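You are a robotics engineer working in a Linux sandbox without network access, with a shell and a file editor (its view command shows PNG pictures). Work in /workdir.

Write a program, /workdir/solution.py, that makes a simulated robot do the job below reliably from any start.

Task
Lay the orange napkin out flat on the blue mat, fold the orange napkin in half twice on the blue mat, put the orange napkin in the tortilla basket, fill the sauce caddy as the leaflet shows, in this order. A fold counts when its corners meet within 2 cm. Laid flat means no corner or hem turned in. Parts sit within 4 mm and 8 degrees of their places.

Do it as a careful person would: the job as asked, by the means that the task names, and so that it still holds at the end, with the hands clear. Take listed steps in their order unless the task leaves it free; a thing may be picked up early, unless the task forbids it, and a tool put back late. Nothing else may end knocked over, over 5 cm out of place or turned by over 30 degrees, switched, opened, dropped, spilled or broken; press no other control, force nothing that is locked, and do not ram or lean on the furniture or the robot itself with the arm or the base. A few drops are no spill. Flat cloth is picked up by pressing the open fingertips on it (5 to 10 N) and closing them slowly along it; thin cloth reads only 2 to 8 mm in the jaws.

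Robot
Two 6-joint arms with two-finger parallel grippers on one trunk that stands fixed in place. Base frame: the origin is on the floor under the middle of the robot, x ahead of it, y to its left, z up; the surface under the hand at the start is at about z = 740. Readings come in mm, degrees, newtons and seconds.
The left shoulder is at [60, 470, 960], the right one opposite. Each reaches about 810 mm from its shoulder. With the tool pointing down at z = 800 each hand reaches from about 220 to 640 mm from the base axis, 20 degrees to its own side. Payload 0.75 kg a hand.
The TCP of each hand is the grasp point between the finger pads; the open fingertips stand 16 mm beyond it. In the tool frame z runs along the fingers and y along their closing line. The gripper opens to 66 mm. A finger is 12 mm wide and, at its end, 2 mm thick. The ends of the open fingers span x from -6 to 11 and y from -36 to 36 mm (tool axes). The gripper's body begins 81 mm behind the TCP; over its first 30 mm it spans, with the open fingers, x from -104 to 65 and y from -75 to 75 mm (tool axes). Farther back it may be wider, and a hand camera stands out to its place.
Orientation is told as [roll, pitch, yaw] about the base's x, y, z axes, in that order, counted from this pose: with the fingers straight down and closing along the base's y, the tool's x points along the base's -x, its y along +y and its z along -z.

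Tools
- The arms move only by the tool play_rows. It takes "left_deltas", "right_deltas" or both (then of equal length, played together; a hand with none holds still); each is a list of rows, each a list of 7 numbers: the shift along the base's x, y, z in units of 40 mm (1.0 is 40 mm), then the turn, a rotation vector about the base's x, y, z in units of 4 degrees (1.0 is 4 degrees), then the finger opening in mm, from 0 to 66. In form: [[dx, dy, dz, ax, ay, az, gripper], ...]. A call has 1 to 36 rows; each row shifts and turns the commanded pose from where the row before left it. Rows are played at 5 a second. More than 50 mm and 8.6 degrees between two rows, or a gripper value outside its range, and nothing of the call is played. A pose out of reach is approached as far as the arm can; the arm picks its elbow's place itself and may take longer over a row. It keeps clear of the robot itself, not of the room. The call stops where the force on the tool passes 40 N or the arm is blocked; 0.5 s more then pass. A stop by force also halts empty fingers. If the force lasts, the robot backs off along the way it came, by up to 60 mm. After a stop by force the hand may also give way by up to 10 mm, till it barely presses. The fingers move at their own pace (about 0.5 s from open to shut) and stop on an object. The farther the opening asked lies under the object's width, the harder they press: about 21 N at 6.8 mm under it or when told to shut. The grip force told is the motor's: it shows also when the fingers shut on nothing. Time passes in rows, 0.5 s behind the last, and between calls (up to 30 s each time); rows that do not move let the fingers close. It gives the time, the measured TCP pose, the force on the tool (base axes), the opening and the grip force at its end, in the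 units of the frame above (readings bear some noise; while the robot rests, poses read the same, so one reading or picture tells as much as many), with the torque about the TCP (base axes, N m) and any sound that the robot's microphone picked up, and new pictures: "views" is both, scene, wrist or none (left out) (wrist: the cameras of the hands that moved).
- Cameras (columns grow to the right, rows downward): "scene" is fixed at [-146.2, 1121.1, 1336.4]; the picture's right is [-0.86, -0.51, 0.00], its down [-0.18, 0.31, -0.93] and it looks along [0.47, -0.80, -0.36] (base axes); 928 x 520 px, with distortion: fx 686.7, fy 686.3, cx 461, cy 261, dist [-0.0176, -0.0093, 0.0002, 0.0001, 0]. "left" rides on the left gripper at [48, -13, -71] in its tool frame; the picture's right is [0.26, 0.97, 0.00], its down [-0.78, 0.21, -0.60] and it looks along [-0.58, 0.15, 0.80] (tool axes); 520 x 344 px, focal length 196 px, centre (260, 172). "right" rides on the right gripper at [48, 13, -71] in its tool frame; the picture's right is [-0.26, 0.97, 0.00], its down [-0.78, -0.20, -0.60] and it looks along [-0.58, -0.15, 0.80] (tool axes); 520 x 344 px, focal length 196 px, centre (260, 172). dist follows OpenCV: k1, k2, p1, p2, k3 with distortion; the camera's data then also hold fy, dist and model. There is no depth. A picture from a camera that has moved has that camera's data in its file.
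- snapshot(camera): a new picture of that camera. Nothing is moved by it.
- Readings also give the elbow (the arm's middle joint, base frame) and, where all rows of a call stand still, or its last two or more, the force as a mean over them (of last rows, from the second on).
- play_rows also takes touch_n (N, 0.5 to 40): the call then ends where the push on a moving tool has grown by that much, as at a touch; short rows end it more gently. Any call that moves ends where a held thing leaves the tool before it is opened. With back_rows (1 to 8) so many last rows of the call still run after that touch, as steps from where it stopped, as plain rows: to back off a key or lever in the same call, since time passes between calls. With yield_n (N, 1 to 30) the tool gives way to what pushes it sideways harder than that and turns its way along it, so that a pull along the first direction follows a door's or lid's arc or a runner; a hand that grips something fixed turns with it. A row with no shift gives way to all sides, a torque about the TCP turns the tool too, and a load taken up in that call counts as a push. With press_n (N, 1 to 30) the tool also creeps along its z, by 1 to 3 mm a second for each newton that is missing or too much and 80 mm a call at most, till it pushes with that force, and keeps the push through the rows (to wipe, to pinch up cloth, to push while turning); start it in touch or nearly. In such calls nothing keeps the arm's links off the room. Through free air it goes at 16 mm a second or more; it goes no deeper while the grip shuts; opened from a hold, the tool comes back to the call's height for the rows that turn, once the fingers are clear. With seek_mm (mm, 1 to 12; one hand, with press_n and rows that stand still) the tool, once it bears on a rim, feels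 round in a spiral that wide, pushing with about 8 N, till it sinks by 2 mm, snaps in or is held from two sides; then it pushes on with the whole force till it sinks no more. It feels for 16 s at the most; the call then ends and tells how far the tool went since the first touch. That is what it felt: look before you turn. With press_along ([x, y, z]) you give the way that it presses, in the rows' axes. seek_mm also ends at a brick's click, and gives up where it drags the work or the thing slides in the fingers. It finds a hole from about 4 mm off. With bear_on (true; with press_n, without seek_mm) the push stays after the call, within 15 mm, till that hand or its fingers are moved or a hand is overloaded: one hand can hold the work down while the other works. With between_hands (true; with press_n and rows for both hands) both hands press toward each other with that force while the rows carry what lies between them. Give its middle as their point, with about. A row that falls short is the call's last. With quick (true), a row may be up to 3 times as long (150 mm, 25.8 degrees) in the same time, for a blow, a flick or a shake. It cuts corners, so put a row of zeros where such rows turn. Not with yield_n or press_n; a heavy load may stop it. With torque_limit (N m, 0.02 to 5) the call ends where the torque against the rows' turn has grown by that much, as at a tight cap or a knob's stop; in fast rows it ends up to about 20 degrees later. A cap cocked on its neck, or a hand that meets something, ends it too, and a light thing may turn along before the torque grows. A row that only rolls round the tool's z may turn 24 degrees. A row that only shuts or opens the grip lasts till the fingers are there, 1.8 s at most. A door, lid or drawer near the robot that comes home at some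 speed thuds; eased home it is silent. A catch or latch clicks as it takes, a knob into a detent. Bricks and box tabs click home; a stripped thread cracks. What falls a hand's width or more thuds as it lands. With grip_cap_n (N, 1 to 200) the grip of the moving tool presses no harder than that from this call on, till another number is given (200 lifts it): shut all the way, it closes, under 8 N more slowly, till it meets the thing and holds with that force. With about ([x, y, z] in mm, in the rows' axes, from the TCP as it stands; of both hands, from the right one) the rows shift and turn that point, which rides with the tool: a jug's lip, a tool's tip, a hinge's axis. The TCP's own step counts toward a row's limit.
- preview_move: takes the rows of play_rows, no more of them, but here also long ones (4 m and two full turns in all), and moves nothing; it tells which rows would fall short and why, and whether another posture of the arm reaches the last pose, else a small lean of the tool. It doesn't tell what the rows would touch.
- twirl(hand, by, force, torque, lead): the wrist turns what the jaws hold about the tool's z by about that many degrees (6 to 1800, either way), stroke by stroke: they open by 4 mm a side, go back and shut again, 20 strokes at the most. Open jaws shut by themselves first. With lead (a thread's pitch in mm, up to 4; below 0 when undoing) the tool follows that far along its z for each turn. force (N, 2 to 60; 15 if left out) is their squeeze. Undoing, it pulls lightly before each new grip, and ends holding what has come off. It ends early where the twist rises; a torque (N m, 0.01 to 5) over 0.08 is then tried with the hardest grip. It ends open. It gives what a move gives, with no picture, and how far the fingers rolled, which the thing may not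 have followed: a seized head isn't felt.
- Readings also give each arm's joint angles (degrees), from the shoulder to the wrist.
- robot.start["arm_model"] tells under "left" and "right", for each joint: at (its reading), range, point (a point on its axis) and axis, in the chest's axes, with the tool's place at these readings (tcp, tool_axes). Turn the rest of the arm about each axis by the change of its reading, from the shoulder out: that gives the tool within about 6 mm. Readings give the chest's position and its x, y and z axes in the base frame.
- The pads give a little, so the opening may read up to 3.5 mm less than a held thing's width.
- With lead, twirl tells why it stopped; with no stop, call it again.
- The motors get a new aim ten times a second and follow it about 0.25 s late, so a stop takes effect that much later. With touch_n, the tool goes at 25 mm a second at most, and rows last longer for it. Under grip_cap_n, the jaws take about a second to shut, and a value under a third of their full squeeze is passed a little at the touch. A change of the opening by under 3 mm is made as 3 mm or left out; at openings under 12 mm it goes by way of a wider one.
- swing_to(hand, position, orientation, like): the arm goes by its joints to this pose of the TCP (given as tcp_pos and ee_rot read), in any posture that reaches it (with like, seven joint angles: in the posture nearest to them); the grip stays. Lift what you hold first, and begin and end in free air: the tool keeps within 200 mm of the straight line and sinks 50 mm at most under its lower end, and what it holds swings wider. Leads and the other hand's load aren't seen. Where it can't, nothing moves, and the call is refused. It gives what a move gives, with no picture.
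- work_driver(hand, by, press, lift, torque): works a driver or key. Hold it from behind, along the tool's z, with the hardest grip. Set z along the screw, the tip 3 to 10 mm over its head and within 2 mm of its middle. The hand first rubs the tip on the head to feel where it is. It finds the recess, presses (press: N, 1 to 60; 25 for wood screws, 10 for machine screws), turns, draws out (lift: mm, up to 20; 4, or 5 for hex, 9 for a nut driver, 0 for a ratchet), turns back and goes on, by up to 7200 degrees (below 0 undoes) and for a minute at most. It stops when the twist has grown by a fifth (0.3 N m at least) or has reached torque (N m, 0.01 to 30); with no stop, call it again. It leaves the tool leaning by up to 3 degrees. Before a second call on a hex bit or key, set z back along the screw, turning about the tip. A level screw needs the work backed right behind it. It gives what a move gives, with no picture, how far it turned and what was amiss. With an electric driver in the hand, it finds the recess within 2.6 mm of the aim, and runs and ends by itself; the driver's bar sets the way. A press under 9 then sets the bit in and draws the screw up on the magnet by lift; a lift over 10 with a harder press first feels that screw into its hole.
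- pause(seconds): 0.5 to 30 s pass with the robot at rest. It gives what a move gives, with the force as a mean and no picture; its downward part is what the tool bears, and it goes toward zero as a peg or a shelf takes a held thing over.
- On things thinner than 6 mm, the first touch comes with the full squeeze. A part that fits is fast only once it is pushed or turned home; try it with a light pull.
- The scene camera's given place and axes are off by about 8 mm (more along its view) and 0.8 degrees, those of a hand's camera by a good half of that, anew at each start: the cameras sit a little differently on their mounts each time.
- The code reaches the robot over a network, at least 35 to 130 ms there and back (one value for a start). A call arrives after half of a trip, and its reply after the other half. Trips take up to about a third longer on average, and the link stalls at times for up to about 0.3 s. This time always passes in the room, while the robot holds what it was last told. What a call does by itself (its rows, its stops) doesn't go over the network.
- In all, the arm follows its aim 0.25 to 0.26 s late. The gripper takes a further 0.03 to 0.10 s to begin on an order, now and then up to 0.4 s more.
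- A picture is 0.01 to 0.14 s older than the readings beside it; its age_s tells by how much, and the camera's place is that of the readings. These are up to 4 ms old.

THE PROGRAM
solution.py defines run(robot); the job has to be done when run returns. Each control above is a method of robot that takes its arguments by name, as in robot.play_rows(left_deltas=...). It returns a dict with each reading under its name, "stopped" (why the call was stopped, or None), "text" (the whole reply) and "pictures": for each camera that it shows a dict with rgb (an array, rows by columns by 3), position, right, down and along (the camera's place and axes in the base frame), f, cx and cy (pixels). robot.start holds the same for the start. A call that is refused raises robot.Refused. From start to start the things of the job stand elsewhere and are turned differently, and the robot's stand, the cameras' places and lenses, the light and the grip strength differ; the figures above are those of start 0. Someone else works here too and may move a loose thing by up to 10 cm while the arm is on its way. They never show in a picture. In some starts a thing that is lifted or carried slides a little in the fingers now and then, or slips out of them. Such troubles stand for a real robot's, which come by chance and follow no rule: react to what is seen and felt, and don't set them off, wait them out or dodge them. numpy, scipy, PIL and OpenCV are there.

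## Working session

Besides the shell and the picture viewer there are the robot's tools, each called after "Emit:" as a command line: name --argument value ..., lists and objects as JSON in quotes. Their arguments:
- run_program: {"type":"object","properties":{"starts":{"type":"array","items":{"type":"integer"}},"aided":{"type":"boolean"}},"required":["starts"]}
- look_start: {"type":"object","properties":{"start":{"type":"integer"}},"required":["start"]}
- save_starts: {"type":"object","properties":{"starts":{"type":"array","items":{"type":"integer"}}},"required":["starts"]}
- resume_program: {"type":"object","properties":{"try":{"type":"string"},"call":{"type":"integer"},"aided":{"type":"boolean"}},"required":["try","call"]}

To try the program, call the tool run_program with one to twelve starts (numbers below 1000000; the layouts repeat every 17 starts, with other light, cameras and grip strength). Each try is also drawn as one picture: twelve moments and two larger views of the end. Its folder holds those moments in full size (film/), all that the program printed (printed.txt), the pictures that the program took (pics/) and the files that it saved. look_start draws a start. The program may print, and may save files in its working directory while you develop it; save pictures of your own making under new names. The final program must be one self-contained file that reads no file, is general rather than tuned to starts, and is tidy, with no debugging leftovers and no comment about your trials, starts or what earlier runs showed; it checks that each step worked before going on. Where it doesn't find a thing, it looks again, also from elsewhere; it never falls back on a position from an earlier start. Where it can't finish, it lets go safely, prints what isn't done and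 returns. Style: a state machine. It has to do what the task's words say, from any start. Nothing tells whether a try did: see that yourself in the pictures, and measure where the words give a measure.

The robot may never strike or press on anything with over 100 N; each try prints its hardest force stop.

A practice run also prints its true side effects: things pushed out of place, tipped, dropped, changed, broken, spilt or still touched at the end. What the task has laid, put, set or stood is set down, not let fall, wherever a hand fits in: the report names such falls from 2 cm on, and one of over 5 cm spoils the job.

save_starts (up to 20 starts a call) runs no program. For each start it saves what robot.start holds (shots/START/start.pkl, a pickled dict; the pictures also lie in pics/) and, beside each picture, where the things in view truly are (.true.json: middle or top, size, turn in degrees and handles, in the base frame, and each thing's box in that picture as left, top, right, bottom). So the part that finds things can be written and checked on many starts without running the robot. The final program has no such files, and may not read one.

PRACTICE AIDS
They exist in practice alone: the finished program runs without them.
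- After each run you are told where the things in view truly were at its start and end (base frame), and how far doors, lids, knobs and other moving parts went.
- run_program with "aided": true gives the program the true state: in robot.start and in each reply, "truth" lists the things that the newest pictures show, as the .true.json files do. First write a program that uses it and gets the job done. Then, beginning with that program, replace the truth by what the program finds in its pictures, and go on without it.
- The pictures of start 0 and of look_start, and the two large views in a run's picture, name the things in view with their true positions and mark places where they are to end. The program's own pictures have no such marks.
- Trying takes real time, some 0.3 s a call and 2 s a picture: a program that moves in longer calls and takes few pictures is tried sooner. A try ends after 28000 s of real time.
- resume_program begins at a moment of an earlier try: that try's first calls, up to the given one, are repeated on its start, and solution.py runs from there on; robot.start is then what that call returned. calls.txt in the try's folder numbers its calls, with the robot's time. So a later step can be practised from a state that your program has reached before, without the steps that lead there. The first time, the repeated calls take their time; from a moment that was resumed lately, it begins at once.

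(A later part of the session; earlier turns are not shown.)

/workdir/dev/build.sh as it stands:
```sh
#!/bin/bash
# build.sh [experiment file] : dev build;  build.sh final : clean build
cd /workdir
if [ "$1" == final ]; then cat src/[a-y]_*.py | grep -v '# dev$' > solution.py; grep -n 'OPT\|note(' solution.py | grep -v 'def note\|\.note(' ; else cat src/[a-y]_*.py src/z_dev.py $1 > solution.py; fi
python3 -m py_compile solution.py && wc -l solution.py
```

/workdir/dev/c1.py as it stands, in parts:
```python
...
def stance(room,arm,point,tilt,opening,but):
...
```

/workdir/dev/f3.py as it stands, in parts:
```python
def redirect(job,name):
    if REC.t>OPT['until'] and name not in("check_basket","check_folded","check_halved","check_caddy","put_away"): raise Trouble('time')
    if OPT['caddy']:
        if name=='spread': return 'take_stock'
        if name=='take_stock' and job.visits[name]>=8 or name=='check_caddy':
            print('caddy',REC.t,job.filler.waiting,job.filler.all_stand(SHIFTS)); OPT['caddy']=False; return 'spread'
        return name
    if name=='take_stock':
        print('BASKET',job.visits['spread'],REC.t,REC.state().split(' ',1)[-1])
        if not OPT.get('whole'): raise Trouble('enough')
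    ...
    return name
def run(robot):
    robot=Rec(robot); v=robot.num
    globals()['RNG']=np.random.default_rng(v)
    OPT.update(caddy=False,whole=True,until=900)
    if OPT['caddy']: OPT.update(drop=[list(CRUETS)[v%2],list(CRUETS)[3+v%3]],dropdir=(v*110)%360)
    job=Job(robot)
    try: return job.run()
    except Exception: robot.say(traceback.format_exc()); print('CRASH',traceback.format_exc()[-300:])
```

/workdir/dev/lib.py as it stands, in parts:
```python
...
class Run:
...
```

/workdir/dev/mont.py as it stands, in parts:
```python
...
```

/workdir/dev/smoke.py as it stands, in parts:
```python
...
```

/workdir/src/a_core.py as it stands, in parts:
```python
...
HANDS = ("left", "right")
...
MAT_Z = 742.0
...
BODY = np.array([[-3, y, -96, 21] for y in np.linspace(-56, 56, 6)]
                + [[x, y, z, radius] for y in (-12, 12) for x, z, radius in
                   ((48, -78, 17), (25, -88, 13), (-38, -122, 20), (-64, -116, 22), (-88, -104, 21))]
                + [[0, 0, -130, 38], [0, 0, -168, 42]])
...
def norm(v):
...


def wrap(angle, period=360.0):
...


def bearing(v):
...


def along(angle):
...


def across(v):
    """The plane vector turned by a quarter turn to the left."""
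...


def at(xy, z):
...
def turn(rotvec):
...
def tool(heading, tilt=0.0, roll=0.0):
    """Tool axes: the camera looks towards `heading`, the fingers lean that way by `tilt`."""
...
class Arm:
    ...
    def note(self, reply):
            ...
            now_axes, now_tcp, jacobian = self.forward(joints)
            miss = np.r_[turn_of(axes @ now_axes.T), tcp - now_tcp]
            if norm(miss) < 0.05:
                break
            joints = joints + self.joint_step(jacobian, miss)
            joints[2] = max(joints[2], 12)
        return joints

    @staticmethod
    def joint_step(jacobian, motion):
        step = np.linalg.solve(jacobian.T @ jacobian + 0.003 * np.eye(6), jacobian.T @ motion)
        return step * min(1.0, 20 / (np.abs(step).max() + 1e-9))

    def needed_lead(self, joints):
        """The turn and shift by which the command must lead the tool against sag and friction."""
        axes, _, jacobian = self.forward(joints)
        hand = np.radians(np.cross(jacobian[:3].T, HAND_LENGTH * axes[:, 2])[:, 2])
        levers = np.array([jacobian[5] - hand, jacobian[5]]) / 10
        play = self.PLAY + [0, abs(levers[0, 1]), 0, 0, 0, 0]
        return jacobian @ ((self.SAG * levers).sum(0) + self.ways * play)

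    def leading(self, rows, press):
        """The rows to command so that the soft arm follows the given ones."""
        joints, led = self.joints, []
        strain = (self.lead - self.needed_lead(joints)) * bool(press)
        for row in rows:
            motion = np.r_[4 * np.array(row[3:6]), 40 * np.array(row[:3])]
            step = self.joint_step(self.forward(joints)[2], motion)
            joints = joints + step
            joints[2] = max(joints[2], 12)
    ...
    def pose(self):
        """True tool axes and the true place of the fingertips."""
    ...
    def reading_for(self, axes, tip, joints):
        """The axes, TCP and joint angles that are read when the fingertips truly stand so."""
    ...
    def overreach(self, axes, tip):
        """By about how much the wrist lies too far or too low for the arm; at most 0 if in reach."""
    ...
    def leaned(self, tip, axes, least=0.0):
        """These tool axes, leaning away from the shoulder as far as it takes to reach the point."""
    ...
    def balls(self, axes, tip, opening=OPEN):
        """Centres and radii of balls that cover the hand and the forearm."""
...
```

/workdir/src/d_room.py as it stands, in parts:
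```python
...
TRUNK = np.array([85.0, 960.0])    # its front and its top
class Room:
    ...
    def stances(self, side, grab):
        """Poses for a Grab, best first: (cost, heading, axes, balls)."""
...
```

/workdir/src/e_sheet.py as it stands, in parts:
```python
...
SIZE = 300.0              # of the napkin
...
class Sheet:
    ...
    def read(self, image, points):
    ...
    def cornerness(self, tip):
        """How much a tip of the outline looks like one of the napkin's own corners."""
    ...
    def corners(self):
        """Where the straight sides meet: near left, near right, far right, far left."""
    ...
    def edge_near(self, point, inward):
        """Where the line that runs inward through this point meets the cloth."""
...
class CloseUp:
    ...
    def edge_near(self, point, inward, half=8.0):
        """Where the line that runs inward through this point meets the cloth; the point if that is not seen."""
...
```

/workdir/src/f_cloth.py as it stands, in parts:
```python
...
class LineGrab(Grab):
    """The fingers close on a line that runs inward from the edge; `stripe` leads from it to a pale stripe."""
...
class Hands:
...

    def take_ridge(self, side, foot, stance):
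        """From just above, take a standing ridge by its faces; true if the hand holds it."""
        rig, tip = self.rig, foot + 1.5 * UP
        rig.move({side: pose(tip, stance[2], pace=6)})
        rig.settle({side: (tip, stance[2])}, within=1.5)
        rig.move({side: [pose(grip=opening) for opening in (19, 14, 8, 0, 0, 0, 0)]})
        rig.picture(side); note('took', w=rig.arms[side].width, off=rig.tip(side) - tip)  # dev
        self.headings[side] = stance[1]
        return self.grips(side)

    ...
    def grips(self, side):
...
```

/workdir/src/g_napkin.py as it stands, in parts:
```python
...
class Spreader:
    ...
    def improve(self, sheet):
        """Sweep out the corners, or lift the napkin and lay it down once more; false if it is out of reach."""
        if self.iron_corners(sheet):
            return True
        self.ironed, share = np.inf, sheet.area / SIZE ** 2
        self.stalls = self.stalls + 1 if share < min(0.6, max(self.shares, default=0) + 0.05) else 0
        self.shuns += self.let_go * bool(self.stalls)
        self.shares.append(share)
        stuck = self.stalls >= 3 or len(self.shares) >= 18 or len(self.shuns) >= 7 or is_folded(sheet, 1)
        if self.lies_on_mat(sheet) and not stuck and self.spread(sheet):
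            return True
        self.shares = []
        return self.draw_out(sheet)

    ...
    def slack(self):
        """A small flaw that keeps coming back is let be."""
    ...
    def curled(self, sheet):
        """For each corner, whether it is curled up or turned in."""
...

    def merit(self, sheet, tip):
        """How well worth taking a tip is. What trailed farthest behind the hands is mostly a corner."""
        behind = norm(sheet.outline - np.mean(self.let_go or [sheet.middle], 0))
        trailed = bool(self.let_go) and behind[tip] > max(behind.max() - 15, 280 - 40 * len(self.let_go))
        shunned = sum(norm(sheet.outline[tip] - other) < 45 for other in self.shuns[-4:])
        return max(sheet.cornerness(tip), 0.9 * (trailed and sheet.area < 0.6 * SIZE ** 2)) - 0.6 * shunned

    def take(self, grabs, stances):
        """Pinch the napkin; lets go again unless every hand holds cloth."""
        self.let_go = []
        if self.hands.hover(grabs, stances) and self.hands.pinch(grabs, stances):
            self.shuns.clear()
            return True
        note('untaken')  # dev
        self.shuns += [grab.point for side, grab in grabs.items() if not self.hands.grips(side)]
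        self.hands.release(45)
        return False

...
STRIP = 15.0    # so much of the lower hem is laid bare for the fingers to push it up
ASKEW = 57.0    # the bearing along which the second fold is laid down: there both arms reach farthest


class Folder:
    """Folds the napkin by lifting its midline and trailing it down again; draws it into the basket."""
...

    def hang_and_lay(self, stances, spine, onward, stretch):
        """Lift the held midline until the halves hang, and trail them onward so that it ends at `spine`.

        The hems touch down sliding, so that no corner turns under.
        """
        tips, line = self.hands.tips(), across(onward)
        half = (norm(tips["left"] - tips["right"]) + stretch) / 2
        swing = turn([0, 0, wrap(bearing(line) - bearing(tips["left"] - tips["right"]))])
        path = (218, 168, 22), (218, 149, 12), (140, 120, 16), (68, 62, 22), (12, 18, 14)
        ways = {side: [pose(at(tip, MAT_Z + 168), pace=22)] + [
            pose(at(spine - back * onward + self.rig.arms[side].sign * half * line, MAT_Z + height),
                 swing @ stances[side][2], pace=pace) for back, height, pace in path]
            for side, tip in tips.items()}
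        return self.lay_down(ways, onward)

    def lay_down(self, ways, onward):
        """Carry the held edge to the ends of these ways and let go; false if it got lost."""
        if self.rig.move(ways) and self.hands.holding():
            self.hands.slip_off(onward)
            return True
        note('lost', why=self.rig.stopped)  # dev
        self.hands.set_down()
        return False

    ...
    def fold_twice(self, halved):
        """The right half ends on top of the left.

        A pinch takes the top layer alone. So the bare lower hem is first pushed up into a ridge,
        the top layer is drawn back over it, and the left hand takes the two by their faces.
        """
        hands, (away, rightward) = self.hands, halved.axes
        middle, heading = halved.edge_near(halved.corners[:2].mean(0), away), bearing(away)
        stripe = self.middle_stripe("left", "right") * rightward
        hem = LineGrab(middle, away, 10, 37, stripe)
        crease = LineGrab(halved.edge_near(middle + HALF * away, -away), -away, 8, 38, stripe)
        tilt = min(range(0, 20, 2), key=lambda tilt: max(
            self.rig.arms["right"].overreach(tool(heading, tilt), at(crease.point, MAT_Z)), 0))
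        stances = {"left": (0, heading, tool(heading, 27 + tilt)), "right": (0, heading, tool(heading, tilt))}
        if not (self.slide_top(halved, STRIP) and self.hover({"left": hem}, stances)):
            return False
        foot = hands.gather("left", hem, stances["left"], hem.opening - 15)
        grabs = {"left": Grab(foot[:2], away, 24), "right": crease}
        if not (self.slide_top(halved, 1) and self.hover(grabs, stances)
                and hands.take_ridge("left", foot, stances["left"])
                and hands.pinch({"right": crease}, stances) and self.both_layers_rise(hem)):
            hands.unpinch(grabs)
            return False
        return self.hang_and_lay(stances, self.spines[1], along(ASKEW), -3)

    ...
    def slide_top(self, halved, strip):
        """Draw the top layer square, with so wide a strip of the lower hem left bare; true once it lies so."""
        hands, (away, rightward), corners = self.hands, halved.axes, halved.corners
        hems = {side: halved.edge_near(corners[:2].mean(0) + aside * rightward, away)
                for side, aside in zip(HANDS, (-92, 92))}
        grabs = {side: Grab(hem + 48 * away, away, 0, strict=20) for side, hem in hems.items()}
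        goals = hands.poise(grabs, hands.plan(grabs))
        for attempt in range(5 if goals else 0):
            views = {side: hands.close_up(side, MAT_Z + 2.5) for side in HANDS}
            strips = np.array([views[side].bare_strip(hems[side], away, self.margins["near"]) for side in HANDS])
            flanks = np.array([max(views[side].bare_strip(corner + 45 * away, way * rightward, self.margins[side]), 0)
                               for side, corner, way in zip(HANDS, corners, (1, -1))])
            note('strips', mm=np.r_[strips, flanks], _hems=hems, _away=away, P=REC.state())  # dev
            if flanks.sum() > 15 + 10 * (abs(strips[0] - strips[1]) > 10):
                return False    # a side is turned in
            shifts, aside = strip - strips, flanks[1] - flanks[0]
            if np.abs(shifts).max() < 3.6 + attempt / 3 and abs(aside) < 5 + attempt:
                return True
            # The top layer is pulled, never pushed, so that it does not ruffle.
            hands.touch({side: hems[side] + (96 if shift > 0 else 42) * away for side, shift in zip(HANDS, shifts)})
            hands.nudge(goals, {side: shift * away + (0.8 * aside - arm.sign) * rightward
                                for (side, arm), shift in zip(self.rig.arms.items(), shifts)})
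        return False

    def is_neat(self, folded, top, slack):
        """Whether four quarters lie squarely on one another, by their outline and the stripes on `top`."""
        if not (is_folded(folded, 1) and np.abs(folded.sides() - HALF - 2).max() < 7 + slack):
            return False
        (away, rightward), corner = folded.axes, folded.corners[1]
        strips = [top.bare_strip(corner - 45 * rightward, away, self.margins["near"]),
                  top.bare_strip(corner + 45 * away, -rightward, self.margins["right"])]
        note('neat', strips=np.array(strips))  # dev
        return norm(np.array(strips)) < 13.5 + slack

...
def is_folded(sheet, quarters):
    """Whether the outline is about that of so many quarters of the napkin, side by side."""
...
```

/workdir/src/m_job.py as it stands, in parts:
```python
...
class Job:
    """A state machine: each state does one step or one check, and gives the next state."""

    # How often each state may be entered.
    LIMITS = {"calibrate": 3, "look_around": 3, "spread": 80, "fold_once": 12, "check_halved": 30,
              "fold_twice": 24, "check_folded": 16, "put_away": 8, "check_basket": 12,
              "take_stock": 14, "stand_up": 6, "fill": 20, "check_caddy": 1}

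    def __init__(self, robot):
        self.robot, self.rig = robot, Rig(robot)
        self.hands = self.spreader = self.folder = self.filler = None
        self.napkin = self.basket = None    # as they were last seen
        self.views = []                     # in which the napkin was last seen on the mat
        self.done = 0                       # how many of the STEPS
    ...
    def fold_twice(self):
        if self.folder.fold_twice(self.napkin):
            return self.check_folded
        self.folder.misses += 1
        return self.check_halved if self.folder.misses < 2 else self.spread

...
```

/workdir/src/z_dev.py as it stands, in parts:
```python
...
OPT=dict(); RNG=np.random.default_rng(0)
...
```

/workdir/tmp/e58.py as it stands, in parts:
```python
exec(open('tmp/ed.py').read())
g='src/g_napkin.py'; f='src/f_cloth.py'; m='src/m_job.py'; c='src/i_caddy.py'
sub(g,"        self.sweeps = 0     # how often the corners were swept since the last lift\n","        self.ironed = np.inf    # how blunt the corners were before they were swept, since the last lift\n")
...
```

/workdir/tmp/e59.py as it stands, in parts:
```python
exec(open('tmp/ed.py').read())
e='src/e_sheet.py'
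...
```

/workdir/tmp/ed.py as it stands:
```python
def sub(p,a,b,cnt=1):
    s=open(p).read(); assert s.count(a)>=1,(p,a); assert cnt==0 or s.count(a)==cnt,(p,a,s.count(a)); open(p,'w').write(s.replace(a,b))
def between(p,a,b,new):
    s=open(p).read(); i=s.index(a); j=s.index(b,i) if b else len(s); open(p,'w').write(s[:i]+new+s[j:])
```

```bash
cd /workdir; cat > tmp/e1.py <<'E'
exec(open('tmp/ed.py').read())
p='src/g_napkin.py'
sub(p,'''        stuck = self.stalls >= 3 or len(self.shares) >= 18 or len(self.shuns) >= 7 or is_folded(sheet, 1)
''','''        stuck = (self.stalls >= 3 or len(self.shares) >= 18 or len(self.shuns) >= 7
                 or share < 0.2 or is_folded(sheet, 1))
''')
between(p,'    def merit(self','    def take(self','''    def merit(self, sheet, tip):
        """How well worth taking a tip is.

        What trailed farthest behind the hands is mostly a corner, and a corner that stays curled needs a pull.
        """
        point, share = sheet.outline[tip], sheet.area / SIZE ** 2
        behind = norm(sheet.outline - np.mean(self.let_go or [sheet.middle], 0))
        trailed = bool(self.let_go) and share < 0.6 and behind[tip] > max(
            behind.max() - 15, (280 - 40 * len(self.let_go)) * (share > 0.2))
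        stubborn = share > 0.9 and self.slack() >= 2 and (norm(sheet.corners[self.curled(sheet)] - point) < 45).any()
        shunned = sum(norm(point - other) < 45 for other in self.shuns[-4:])
        return max(sheet.cornerness(tip), 0.9 * trailed, 1.6 * stubborn) - 0.6 * shunned

''')
between(p,'    def hang_and_lay(self','    def lay_down(self','''    def hang_and_lay(self, stances, spine, onward, stretch, lean=0.0):
        """Lift the held midline until the halves hang, and trail them onward so that it ends at `spine`.

        The hems touch down sliding, so that no corner turns under. The left hand ends leaning onward
        by `lean`, so that the outer layers lose less length in the bend.
        """
        tips, line, ways = self.hands.tips(), across(onward), {}
        half = (norm(tips["left"] - tips["right"]) + stretch) / 2
        swing = turn([0, 0, wrap(bearing(line) - bearing(tips["left"] - tips["right"]))])
        for side, tip in tips.items():
            ways[side] = [pose(at(tip, MAT_Z + 168), pace=22)]
            for back, height, share, pace in TRAIL:
                axes = turn(at(line, 0) * lean * share * (side == "left")) @ swing @ stances[side][2]
                point = spine - back * onward + self.rig.arms[side].sign * half * line
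                ways[side].append(pose(at(point, MAT_Z + height), axes, pace=pace))
        return self.lay_down(ways, onward)

''')
sub(p,'''ASKEW = 57.0    # the bearing along which the second fold is laid down: there both arms reach farthest
''','''ASKEW = 57.0    # the bearing along which the second fold is laid down: there both arms reach farthest
# The way of a held crease: how far short of its goal, how high, what share of the lean, and the pace.
TRAIL = (218, 168, 0, 22), (218, 149, 0, 12), (140, 120, 0.5, 16), (68, 62, 0.9, 22), (12, 18, 1, 14)
''')
sub(p,"hem = LineGrab(middle, away, 10, 37, stripe)","hem = LineGrab(middle, away, 11.5, 37, stripe)")
sub(p,'''hands.take_ridge("left", foot, stances["left"])''','''hands.take_ridge("left", foot, stances["left"], 2 - 0.3 * self.misses)''')
sub(p,"along(ASKEW), -3)","along(ASKEW), -3, OPT['lean'])")
sub(p,'''            if np.abs(shifts).max() < 3.6 + attempt / 3 and abs(aside) < 5 + attempt:
                return True
''','''            if np.abs(shifts).max() < 3.6 + attempt / 3 and abs(aside) < 5 + attempt:
                return strip < STRIP or self.lower_corners_lie_flat(halved, views, hems)
''')
sub(p,'''    def is_neat(self''','''    @staticmethod
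    def lower_corners_lie_flat(halved, views, hems):
        """Whether the bare lower hem runs straight on to its corners."""
        away, rightward = halved.axes
        sags = []
        for side, corner, way in zip(HANDS, halved.corners, (1, -1)):
            hem = views[side].edge_near(hems[side], away)
            flank = views[side].edge_near(corner + 30 * away, way * rightward)
            near_corner = hem + ((flank - hem) @ rightward + 16 * way) * rightward + 6 * away
            sags.append((views[side].edge_near(near_corner, away, 3) - hem) @ away)
        note('sags', mm=np.array(sags))  # dev
        return max(sags) < 9.5

    def is_neat(self''')
p='src/f_cloth.py'
sub(p,'''    def take_ridge(self, side, foot, stance):
        """From just above, take a standing ridge by its faces; true if the hand holds it."""''','''    def take_ridge(self, side, foot, stance, least):
        """From just above, take a standing ridge by its faces; true if the hand holds cloth that thick."""''')
sub(p,'''        self.headings[side] = stance[1]
        return self.grips(side)''','''        self.headings[side] = stance[1]
        return self.grips(side) and rig.arms[side].width > least''')
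sub('src/m_job.py',"self.folder.misses < 2","self.folder.misses < 3")
sub('src/m_job.py','"fold_twice": 24, ','"fold_twice": 30, ')
sub('src/m_job.py','"check_halved": 30,','"check_halved": 36,')
E
python3 tmp/e1.py; cat tmp/sm3.py | head -50; cat src/a_core.py | sed -n '150,328p'
```

```text
s=open('/workdir/dev/smoke.py').read().replace("G['run'](rob)","""F=g['Folder']; st=F.slide_top; F.slide_top=lambda *a:st(*a) or True; br=F.both_layers_rise; F.both_layers_rise=lambda *a:br(*a) or True
isf=g['is_folded']; g['is_folded']=lambda s,q: isf(s,q) or JOB().st!='spread'; JOB=lambda:g['JOB']; isn=F.is_neat; F.is_neat=lambda s,*a:(isn(s,*a) or True) and JOB().st!='check_basket'
g['Sheet'].is_square=lambda s,x:s.area>65000; N=[0]
def cu(s,sh):
    N[0]+=1; return np.array([N[0]<=3]*4,bool)
g['Spreader'].curled=cu
S[3:5]=S[2],S[2]; it=iter([S[2],S[2],S[2]]+S[5:]+[S[-1]]*99); g['redirect']=lambda j,n:n
print([round(x.area/900) for x in S])
G['run'](rob)""")
exec(s)
    def __init__(self, side, start):
        model = start["arm_model"][side]
        chest = np.array(start["chest position"])
        self.side = side
        self.sign = 1 if side == "left" else -1
        self.zero = np.array(model["at"])[self.JOINTS]
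        self.limits = np.array(model["range"])[self.JOINTS]
        self.joint_axes = [unit(a) for a in np.array(model["axis"])[self.JOINTS]]
        self.joint_points = np.array(model["point"])[self.JOINTS] + chest
        self.shoulder = self.joint_points[1]
        u, _, v = np.linalg.svd(np.array(model["tool_axes"]).T)
        self.zero_pose = u @ v, np.array(model["tcp"]) + chest
        self.roll_sign = np.sign(self.joint_axes[5] @ self.zero_pose[0][:, 2])
        self.errors = np.zeros(15)
        self.grip = OPEN
        self.note(start)
        self.ways = np.zeros(6)                 # the way that each joint last turned
        self.lead = self.needed_lead(self.joints)    # from the tool to its command

    def note(self, reply):
        roll, pitch, yaw = reply[self.side + "_ee_rot"]
        self.read_axes = tool(yaw, -pitch, roll)
        self.read_tcp = np.array(reply[self.side + "_tcp_pos"])
        self.joints = np.array(reply[self.side + "_joint angles"])[self.JOINTS]
        self.width = reply[self.side + "_gripper_width"]
        self.force = np.array(reply[self.side + "_force"])

    def forward(self, joints):
        """Tool axes, TCP and Jacobian."""
        rot, shift, axes, points = np.eye(3), np.zeros(3), [], []
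        for axis, point, angle in zip(self.joint_axes, self.joint_points, joints - self.zero):
            axes.append(rot @ axis)
            points.append(rot @ point + shift)
            step = turn(axes[-1] * angle)
            rot, shift = step @ rot, step @ (shift - points[-1]) + points[-1]
        tcp = rot @ self.zero_pose[1] + shift
        jacobian = np.vstack([np.transpose(axes), np.radians(np.cross(axes, tcp - points).T)])
        return rot @ self.zero_pose[0], tcp, jacobian

    def solve(self, axes, tcp, joints):
        """Joint angles for a pose, going on from the given ones."""
        for _ in range(25):
            now_axes, now_tcp, jacobian = self.forward(joints)
            miss = np.r_[turn_of(axes @ now_axes.T), tcp - now_tcp]
            if norm(miss) < 0.05:
                break
            joints = joints + self.joint_step(jacobian, miss)
            joints[2] = max(joints[2], 12)
        return joints

    @staticmethod
    def joint_step(jacobian, motion):
        step = np.linalg.solve(jacobian.T @ jacobian + 0.003 * np.eye(6), jacobian.T @ motion)
        return step * min(1.0, 20 / (np.abs(step).max() + 1e-9))

    def needed_lead(self, joints):
        """The turn and shift by which the command must lead the tool against sag and friction."""
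        axes, _, jacobian = self.forward(joints)
        hand = np.radians(np.cross(jacobian[:3].T, HAND_LENGTH * axes[:, 2])[:, 2])
        levers = np.array([jacobian[5] - hand, jacobian[5]]) / 10
        play = self.PLAY + [0, abs(levers[0, 1]), 0, 0, 0, 0]
        return jacobian @ ((self.SAG * levers).sum(0) + self.ways * play)

    def leading(self, rows, press):
        """The rows to command so that the soft arm follows the given ones."""
        joints, led = self.joints, []
        strain = (self.lead - self.needed_lead(joints)) * bool(press)
        for row in rows:
            motion = np.r_[4 * np.array(row[3:6]), 40 * np.array(row[:3])]
            step = self.joint_step(self.forward(joints)[2], motion)
            joints = joints + step
            joints[2] = max(joints[2], 12)
            self.ways = np.clip(self.ways + 14 * step * (np.abs(step) > 0.02), -1, 1)
            self.lead[:3] = turn(motion[:3]) @ self.lead[:3]
            extra = self.needed_lead(joints) + strain - self.lead
            for share in (1, 0.5, 0.25, 0):
                whole = motion + share * extra
                if norm(whole[:3]) < 8.55 and norm(whole[3:]) < 49.8:
                    break
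            self.lead = self.lead + share * extra
            led.append([*whole[3:] / 40, *whole[:3] / 4, row[6]])
        return np.array(led)

    def follow(self, reply, rows, press):
        """Take in the reply to these rows; a press leaves the command behind and below the tool."""
        axes, tcp = self.read_axes, self.read_tcp
        self.note(reply)
        self.grip = float(rows[-1][6])
        if "now the measured one" in reply["text"]:
            self.lead = np.zeros(6)
        elif press:
            asked = np.sum(rows, 0)
            self.lead[:3] += 4 * asked[3:6] - turn_of(self.read_axes @ axes.T)
            self.lead[3:5] += 40 * asked[:2] - (self.read_tcp - tcp)[:2]
            reach = norm((self.read_tcp - self.shoulder)[:2]) / 1000
            self.lead[5] = self.needed_lead(self.joints)[5] - 4.5 * reach ** 2 * (press + 1.5)
        else:
            self.lead = self.needed_lead(self.joints)

    def correction(self, joints, errors):
        """The rigid motion that takes the hand as it is read to the hand as it is."""
        read_axes, read_tcp, _ = self.forward(joints)
        axes, tcp, _ = self.forward(joints + errors[:6])
        rot = axes @ read_axes.T
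        return rot, tcp + errors[6:9] - rot @ read_tcp

    def pose(self):
        """True tool axes and the true place of the fingertips."""
        rot, shift = self.correction(self.joints, self.errors)
        axes = rot @ self.read_axes
        return axes, rot @ self.read_tcp + shift + axes @ TIP

    def reading_for(self, axes, tip, joints):
        """The axes, TCP and joint angles that are read when the fingertips truly stand so."""
        offsets = self.errors[:6]
        joints = self.solve(axes, tip - axes @ TIP - self.errors[6:9], joints + offsets) - offsets
        if abs(wrap(joints[3])) > 130:
            joints[3:] = joints[3] + 180, -joints[4], joints[5] + 180
        joints[3], joints[5] = wrap(joints[3]), np.clip(wrap(joints[5]), -166, 166)
        return self.forward(joints)[:2] + (joints,)

    def overreach(self, axes, tip):
        """By about how much the wrist lies too far or too low for the arm; at most 0 if in reach."""
        span = tip - axes @ TIP - HAND_LENGTH * axes[:, 2] - self.shoulder
        length = norm(span)
        rise = np.arcsin(span[2] / length) + np.arccos(min(length / (2 * LINK_LENGTH), 1))
        return max(length - WRIST_REACH, 3 * (LEAST_RISE - np.degrees(rise)))

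    def outward(self, point):
        return bearing(np.asarray(point)[:2] - self.shoulder[:2])

    def leaned(self, tip, axes, least=0.0):
        """These tool axes, leaning away from the shoulder as far as it takes to reach the point."""
        sideways = at(-across(along(self.outward(tip))), 0)
        best = np.inf, axes
        for lean in np.arange(least, 70, 1.5):
            leaning = turn(lean * sideways) @ axes
            beyond = self.overreach(leaning, tip)
            if beyond <= 0:
                return leaning
            best = min(best, (beyond + lean / 20, leaning), key=lambda entry: entry[0])
        return best[1]

    def balls(self, axes, tip, opening=OPEN):
        """Centres and radii of balls that cover the hand and the forearm."""
        hand = np.vstack([BODY, FINGER + [0, opening / 2, 0, 0],
                          FINGER * [1, -1, 1, 1] - [0, opening / 2, 0, 0]])
        tcp = tip - axes @ TIP
        wrist = tcp - HAND_LENGTH * axes[:, 2]
        span = wrist - self.shoulder
        rise = np.sqrt(max(LINK_LENGTH ** 2 - span @ span / 4, 0))
        elbow = wrist - span / 2 + rise * unit(np.cross(np.cross(span, UP), span))
        forearm = np.linspace(wrist, elbow, 8)
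        return np.vstack([tcp + hand[:, :3] @ axes.T, forearm]), np.r_[hand[:, 3], [40.0] * 8]

    def raw(self, picture):
        """A picture of this hand's camera together with the arm's readings."""
        return dict(picture, joints=self.joints, tool=self.read_axes, tcp=self.read_tcp,
                    width=self.width)

    def mounted(self, raw, errors):
        """The view in the tool frame."""
        axes = raw["tool"].T @ np.column_stack([raw["right"], raw["down"], raw["along"]])
        position = raw["tool"].T @ (raw["position"] - raw["tcp"])
        return View(raw, turn(errors[9:12]) @ axes, position + errors[12:15])

    def view(self, raw, errors=None):
        """The view in the base frame."""
        errors = self.errors if errors is None else errors
        local = self.mounted(raw, errors)
        rot, shift = self.correction(raw["joints"], errors)
        position = rot @ (raw["tcp"] + raw["tool"] @ local.position) + shift
        view = View(raw, rot @ raw["tool"] @ local.axes, position)
        view.fingers = local.project(self.fingers(raw["width"]))
        return view

    def fingers(self, opening=OPEN):
        inward = np.array([[[0, 1, 0]], [[0, -1, 0]]]) * (OPEN - opening) / 2
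        return (FINGERS + inward) * [1, self.sign, 1]
```

```bash
cd /workdir; cat > tmp/k1.py <<'E'
exec(open('/workdir/dev/lib.py').read())
r=Run('058_start105'); a=r.arms['left']; print(a.limits.T)
on=along(ASKEW); line=across(on)
for tilt in (27,41):
  for lean in (0,35):
    j=np.array(r.replies[330]['left_joint angles'])[a.JOINTS]
    for back,h,share,_ in TRAIL:
        ax=turn(at(line,0)*lean*share)@tool(-33,tilt); tip=at(np.array([460,8])-back*on+62*line,MAT_Z+h); ax2=a.leaned(tip,ax); j=a.reading_for(ax2,tip,j)[2]; b=a.balls(ax2,tip,14)
        print(tilt,lean,tip.round(),j.round(),'over %.0f'%a.overreach(ax,tip),'low %.0f'%((b[0][:,2]-b[1])[:len(BODY)].min()-MAT_Z),'trunk %.0f'%((b[0][:,[0,2]]-TRUNK).max(1)-b[1]).min())
E
python3 tmp/k1.py; grep -n -A3 'mid2' runs/058_start105/dev.txt | cut -c1-220 | head
```

```text
[[-175. -104.    2. -175. -105. -175.]
 [ 175.   70.  178.  175.  126.  175.]]
27 0 [ 289. -141.  910.] [ 76.  53.  36. -21.  70.  47.] over 5 low 213 trunk 93
27 0 [ 289. -141.  891.] [ 76.  53.  40. -21.  67.  49.] over 0 low 194 trunk 83
27 0 [332. -76. 862.] [ 70.  42.  66. -22.  52.  47.] over -53 low 167 trunk 96
27 0 [371. -15. 804.] [ 63.  39.  83. -24.  36.  46.] over -84 low 109 trunk 97
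27 0 [401.  32. 760.] [ 57.  40.  91. -26.  26.  44.] over -81 low 65 trunk 104
27 35 [ 289. -141.  910.] [ 76.  53.  36. -21.  70.  47.] over 5 low 213 trunk 93
27 35 [ 289. -141.  891.] [ 76.  53.  40. -21.  67.  49.] over 0 low 194 trunk 83
27 35 [332. -76. 862.] [64. 36. 78. -2. 34. 36.] over -86 low 160 trunk 105
27 35 [371. -15. 804.] [ 51.  36.  95.  55.  21. -22.] over -93 low 93 trunk 117
27 35 [401.  32. 760.] [ 43.  41.  99.  79.  25. -51.] over -79 low 46 trunk 132
41 0 [ 289. -141.  910.] [ 79.  45.  56. -37.  53.  62.] over -33 low 193 trunk 63
41 0 [ 289. -141.  891.] [ 79.  46.  58. -39.  51.  64.] over -37 low 174 trunk 56
41 0 [332. -76. 862.] [ 73.  37.  80. -45.  37.  70.] over -91 low 145 trunk 67
41 0 [371. -15. 804.] [ 65.  37.  95. -61.  23.  83.] over -92 low 87 trunk 83
41 0 [401.  32. 760.] [ 59.  39. 102. -86.  16. 105.] over -85 low 43 trunk 92
41 35 [ 289. -141.  910.] [ 79.  45.  56. -37.  53.  62.] over -33 low 193 trunk 63
41 35 [ 289. -141.  891.] [ 79.  46.  58. -39.  51.  64.] over -37 low 174 trunk 56
41 35 [332. -76. 862.] [ 68.  33.  90. -37.  18.  72.] over -104 low 139 trunk 88
41 35 [371. -15. 804.] [ 55.  35. 105. -42. -12.  78.] over -98 low 74 trunk 110
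41 35 [401.  32. 760.] [ 47.  40. 109. -45. -25.  76.] over -81 low 28 trunk 118
481:== mid2 bare=100.0 w=2.5 inset=10.0 strip=0 
482-333 play_ w45 t 569.6   l [392  35 776] [  0 -27 -33] F[ 0 -1  1] w2.5 r [508 -44 774] [  9   1 -36] F[-4 -4  1] w1.5 C [[343,-71,748],[323,-64,751],[322,-72,751],[323,-73,757]] 0.24 
483-334 play_ w10 t 572.4   l [407  58 823] [  1 -27 -34] F[ 0  0 -4] w40.5 r [524 -22 824] [ 16  -1 -37] F[ 2  1 -2] w39.5 C [[343,-71,748],[324,-64,750],[322,-72,750],[323,-73,755]] 0.25 
484-== state to=check_folded n=334 t=572.4 
```

```bash
cd /workdir; sed -i "s/OPT.update(caddy=False,whole=True,until=900)/OPT.update(caddy=False,whole=False,until=640,lean=30)/" dev/f3.py; sed -i 's/if REC.t>OPT\[.until.\] and name not in("check_basket"/if REC.t>OPT["until"] and name not in("fold_twice","check_basket"/' dev/f3.py; dev/build.sh dev/f3.py; (timeout 280 python3 tmp/sm3.py 2>&1 | tail -8 | cut -c1-200)
```

```text
2811 solution.py
CRASH ", line 1025, in __get__
    val = self.func(instance)
  File "/workdir/solution.py", line 895, in corners
    axes = turn2(wrap(cv2.minAreaRect(np.float32(self.outline))[2], 90))
                                                 ^^^^^^^^^^^^
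AttributeError: 'Sheet' object has no attribute 'outline'

smoke ok 206.70000000000007
```

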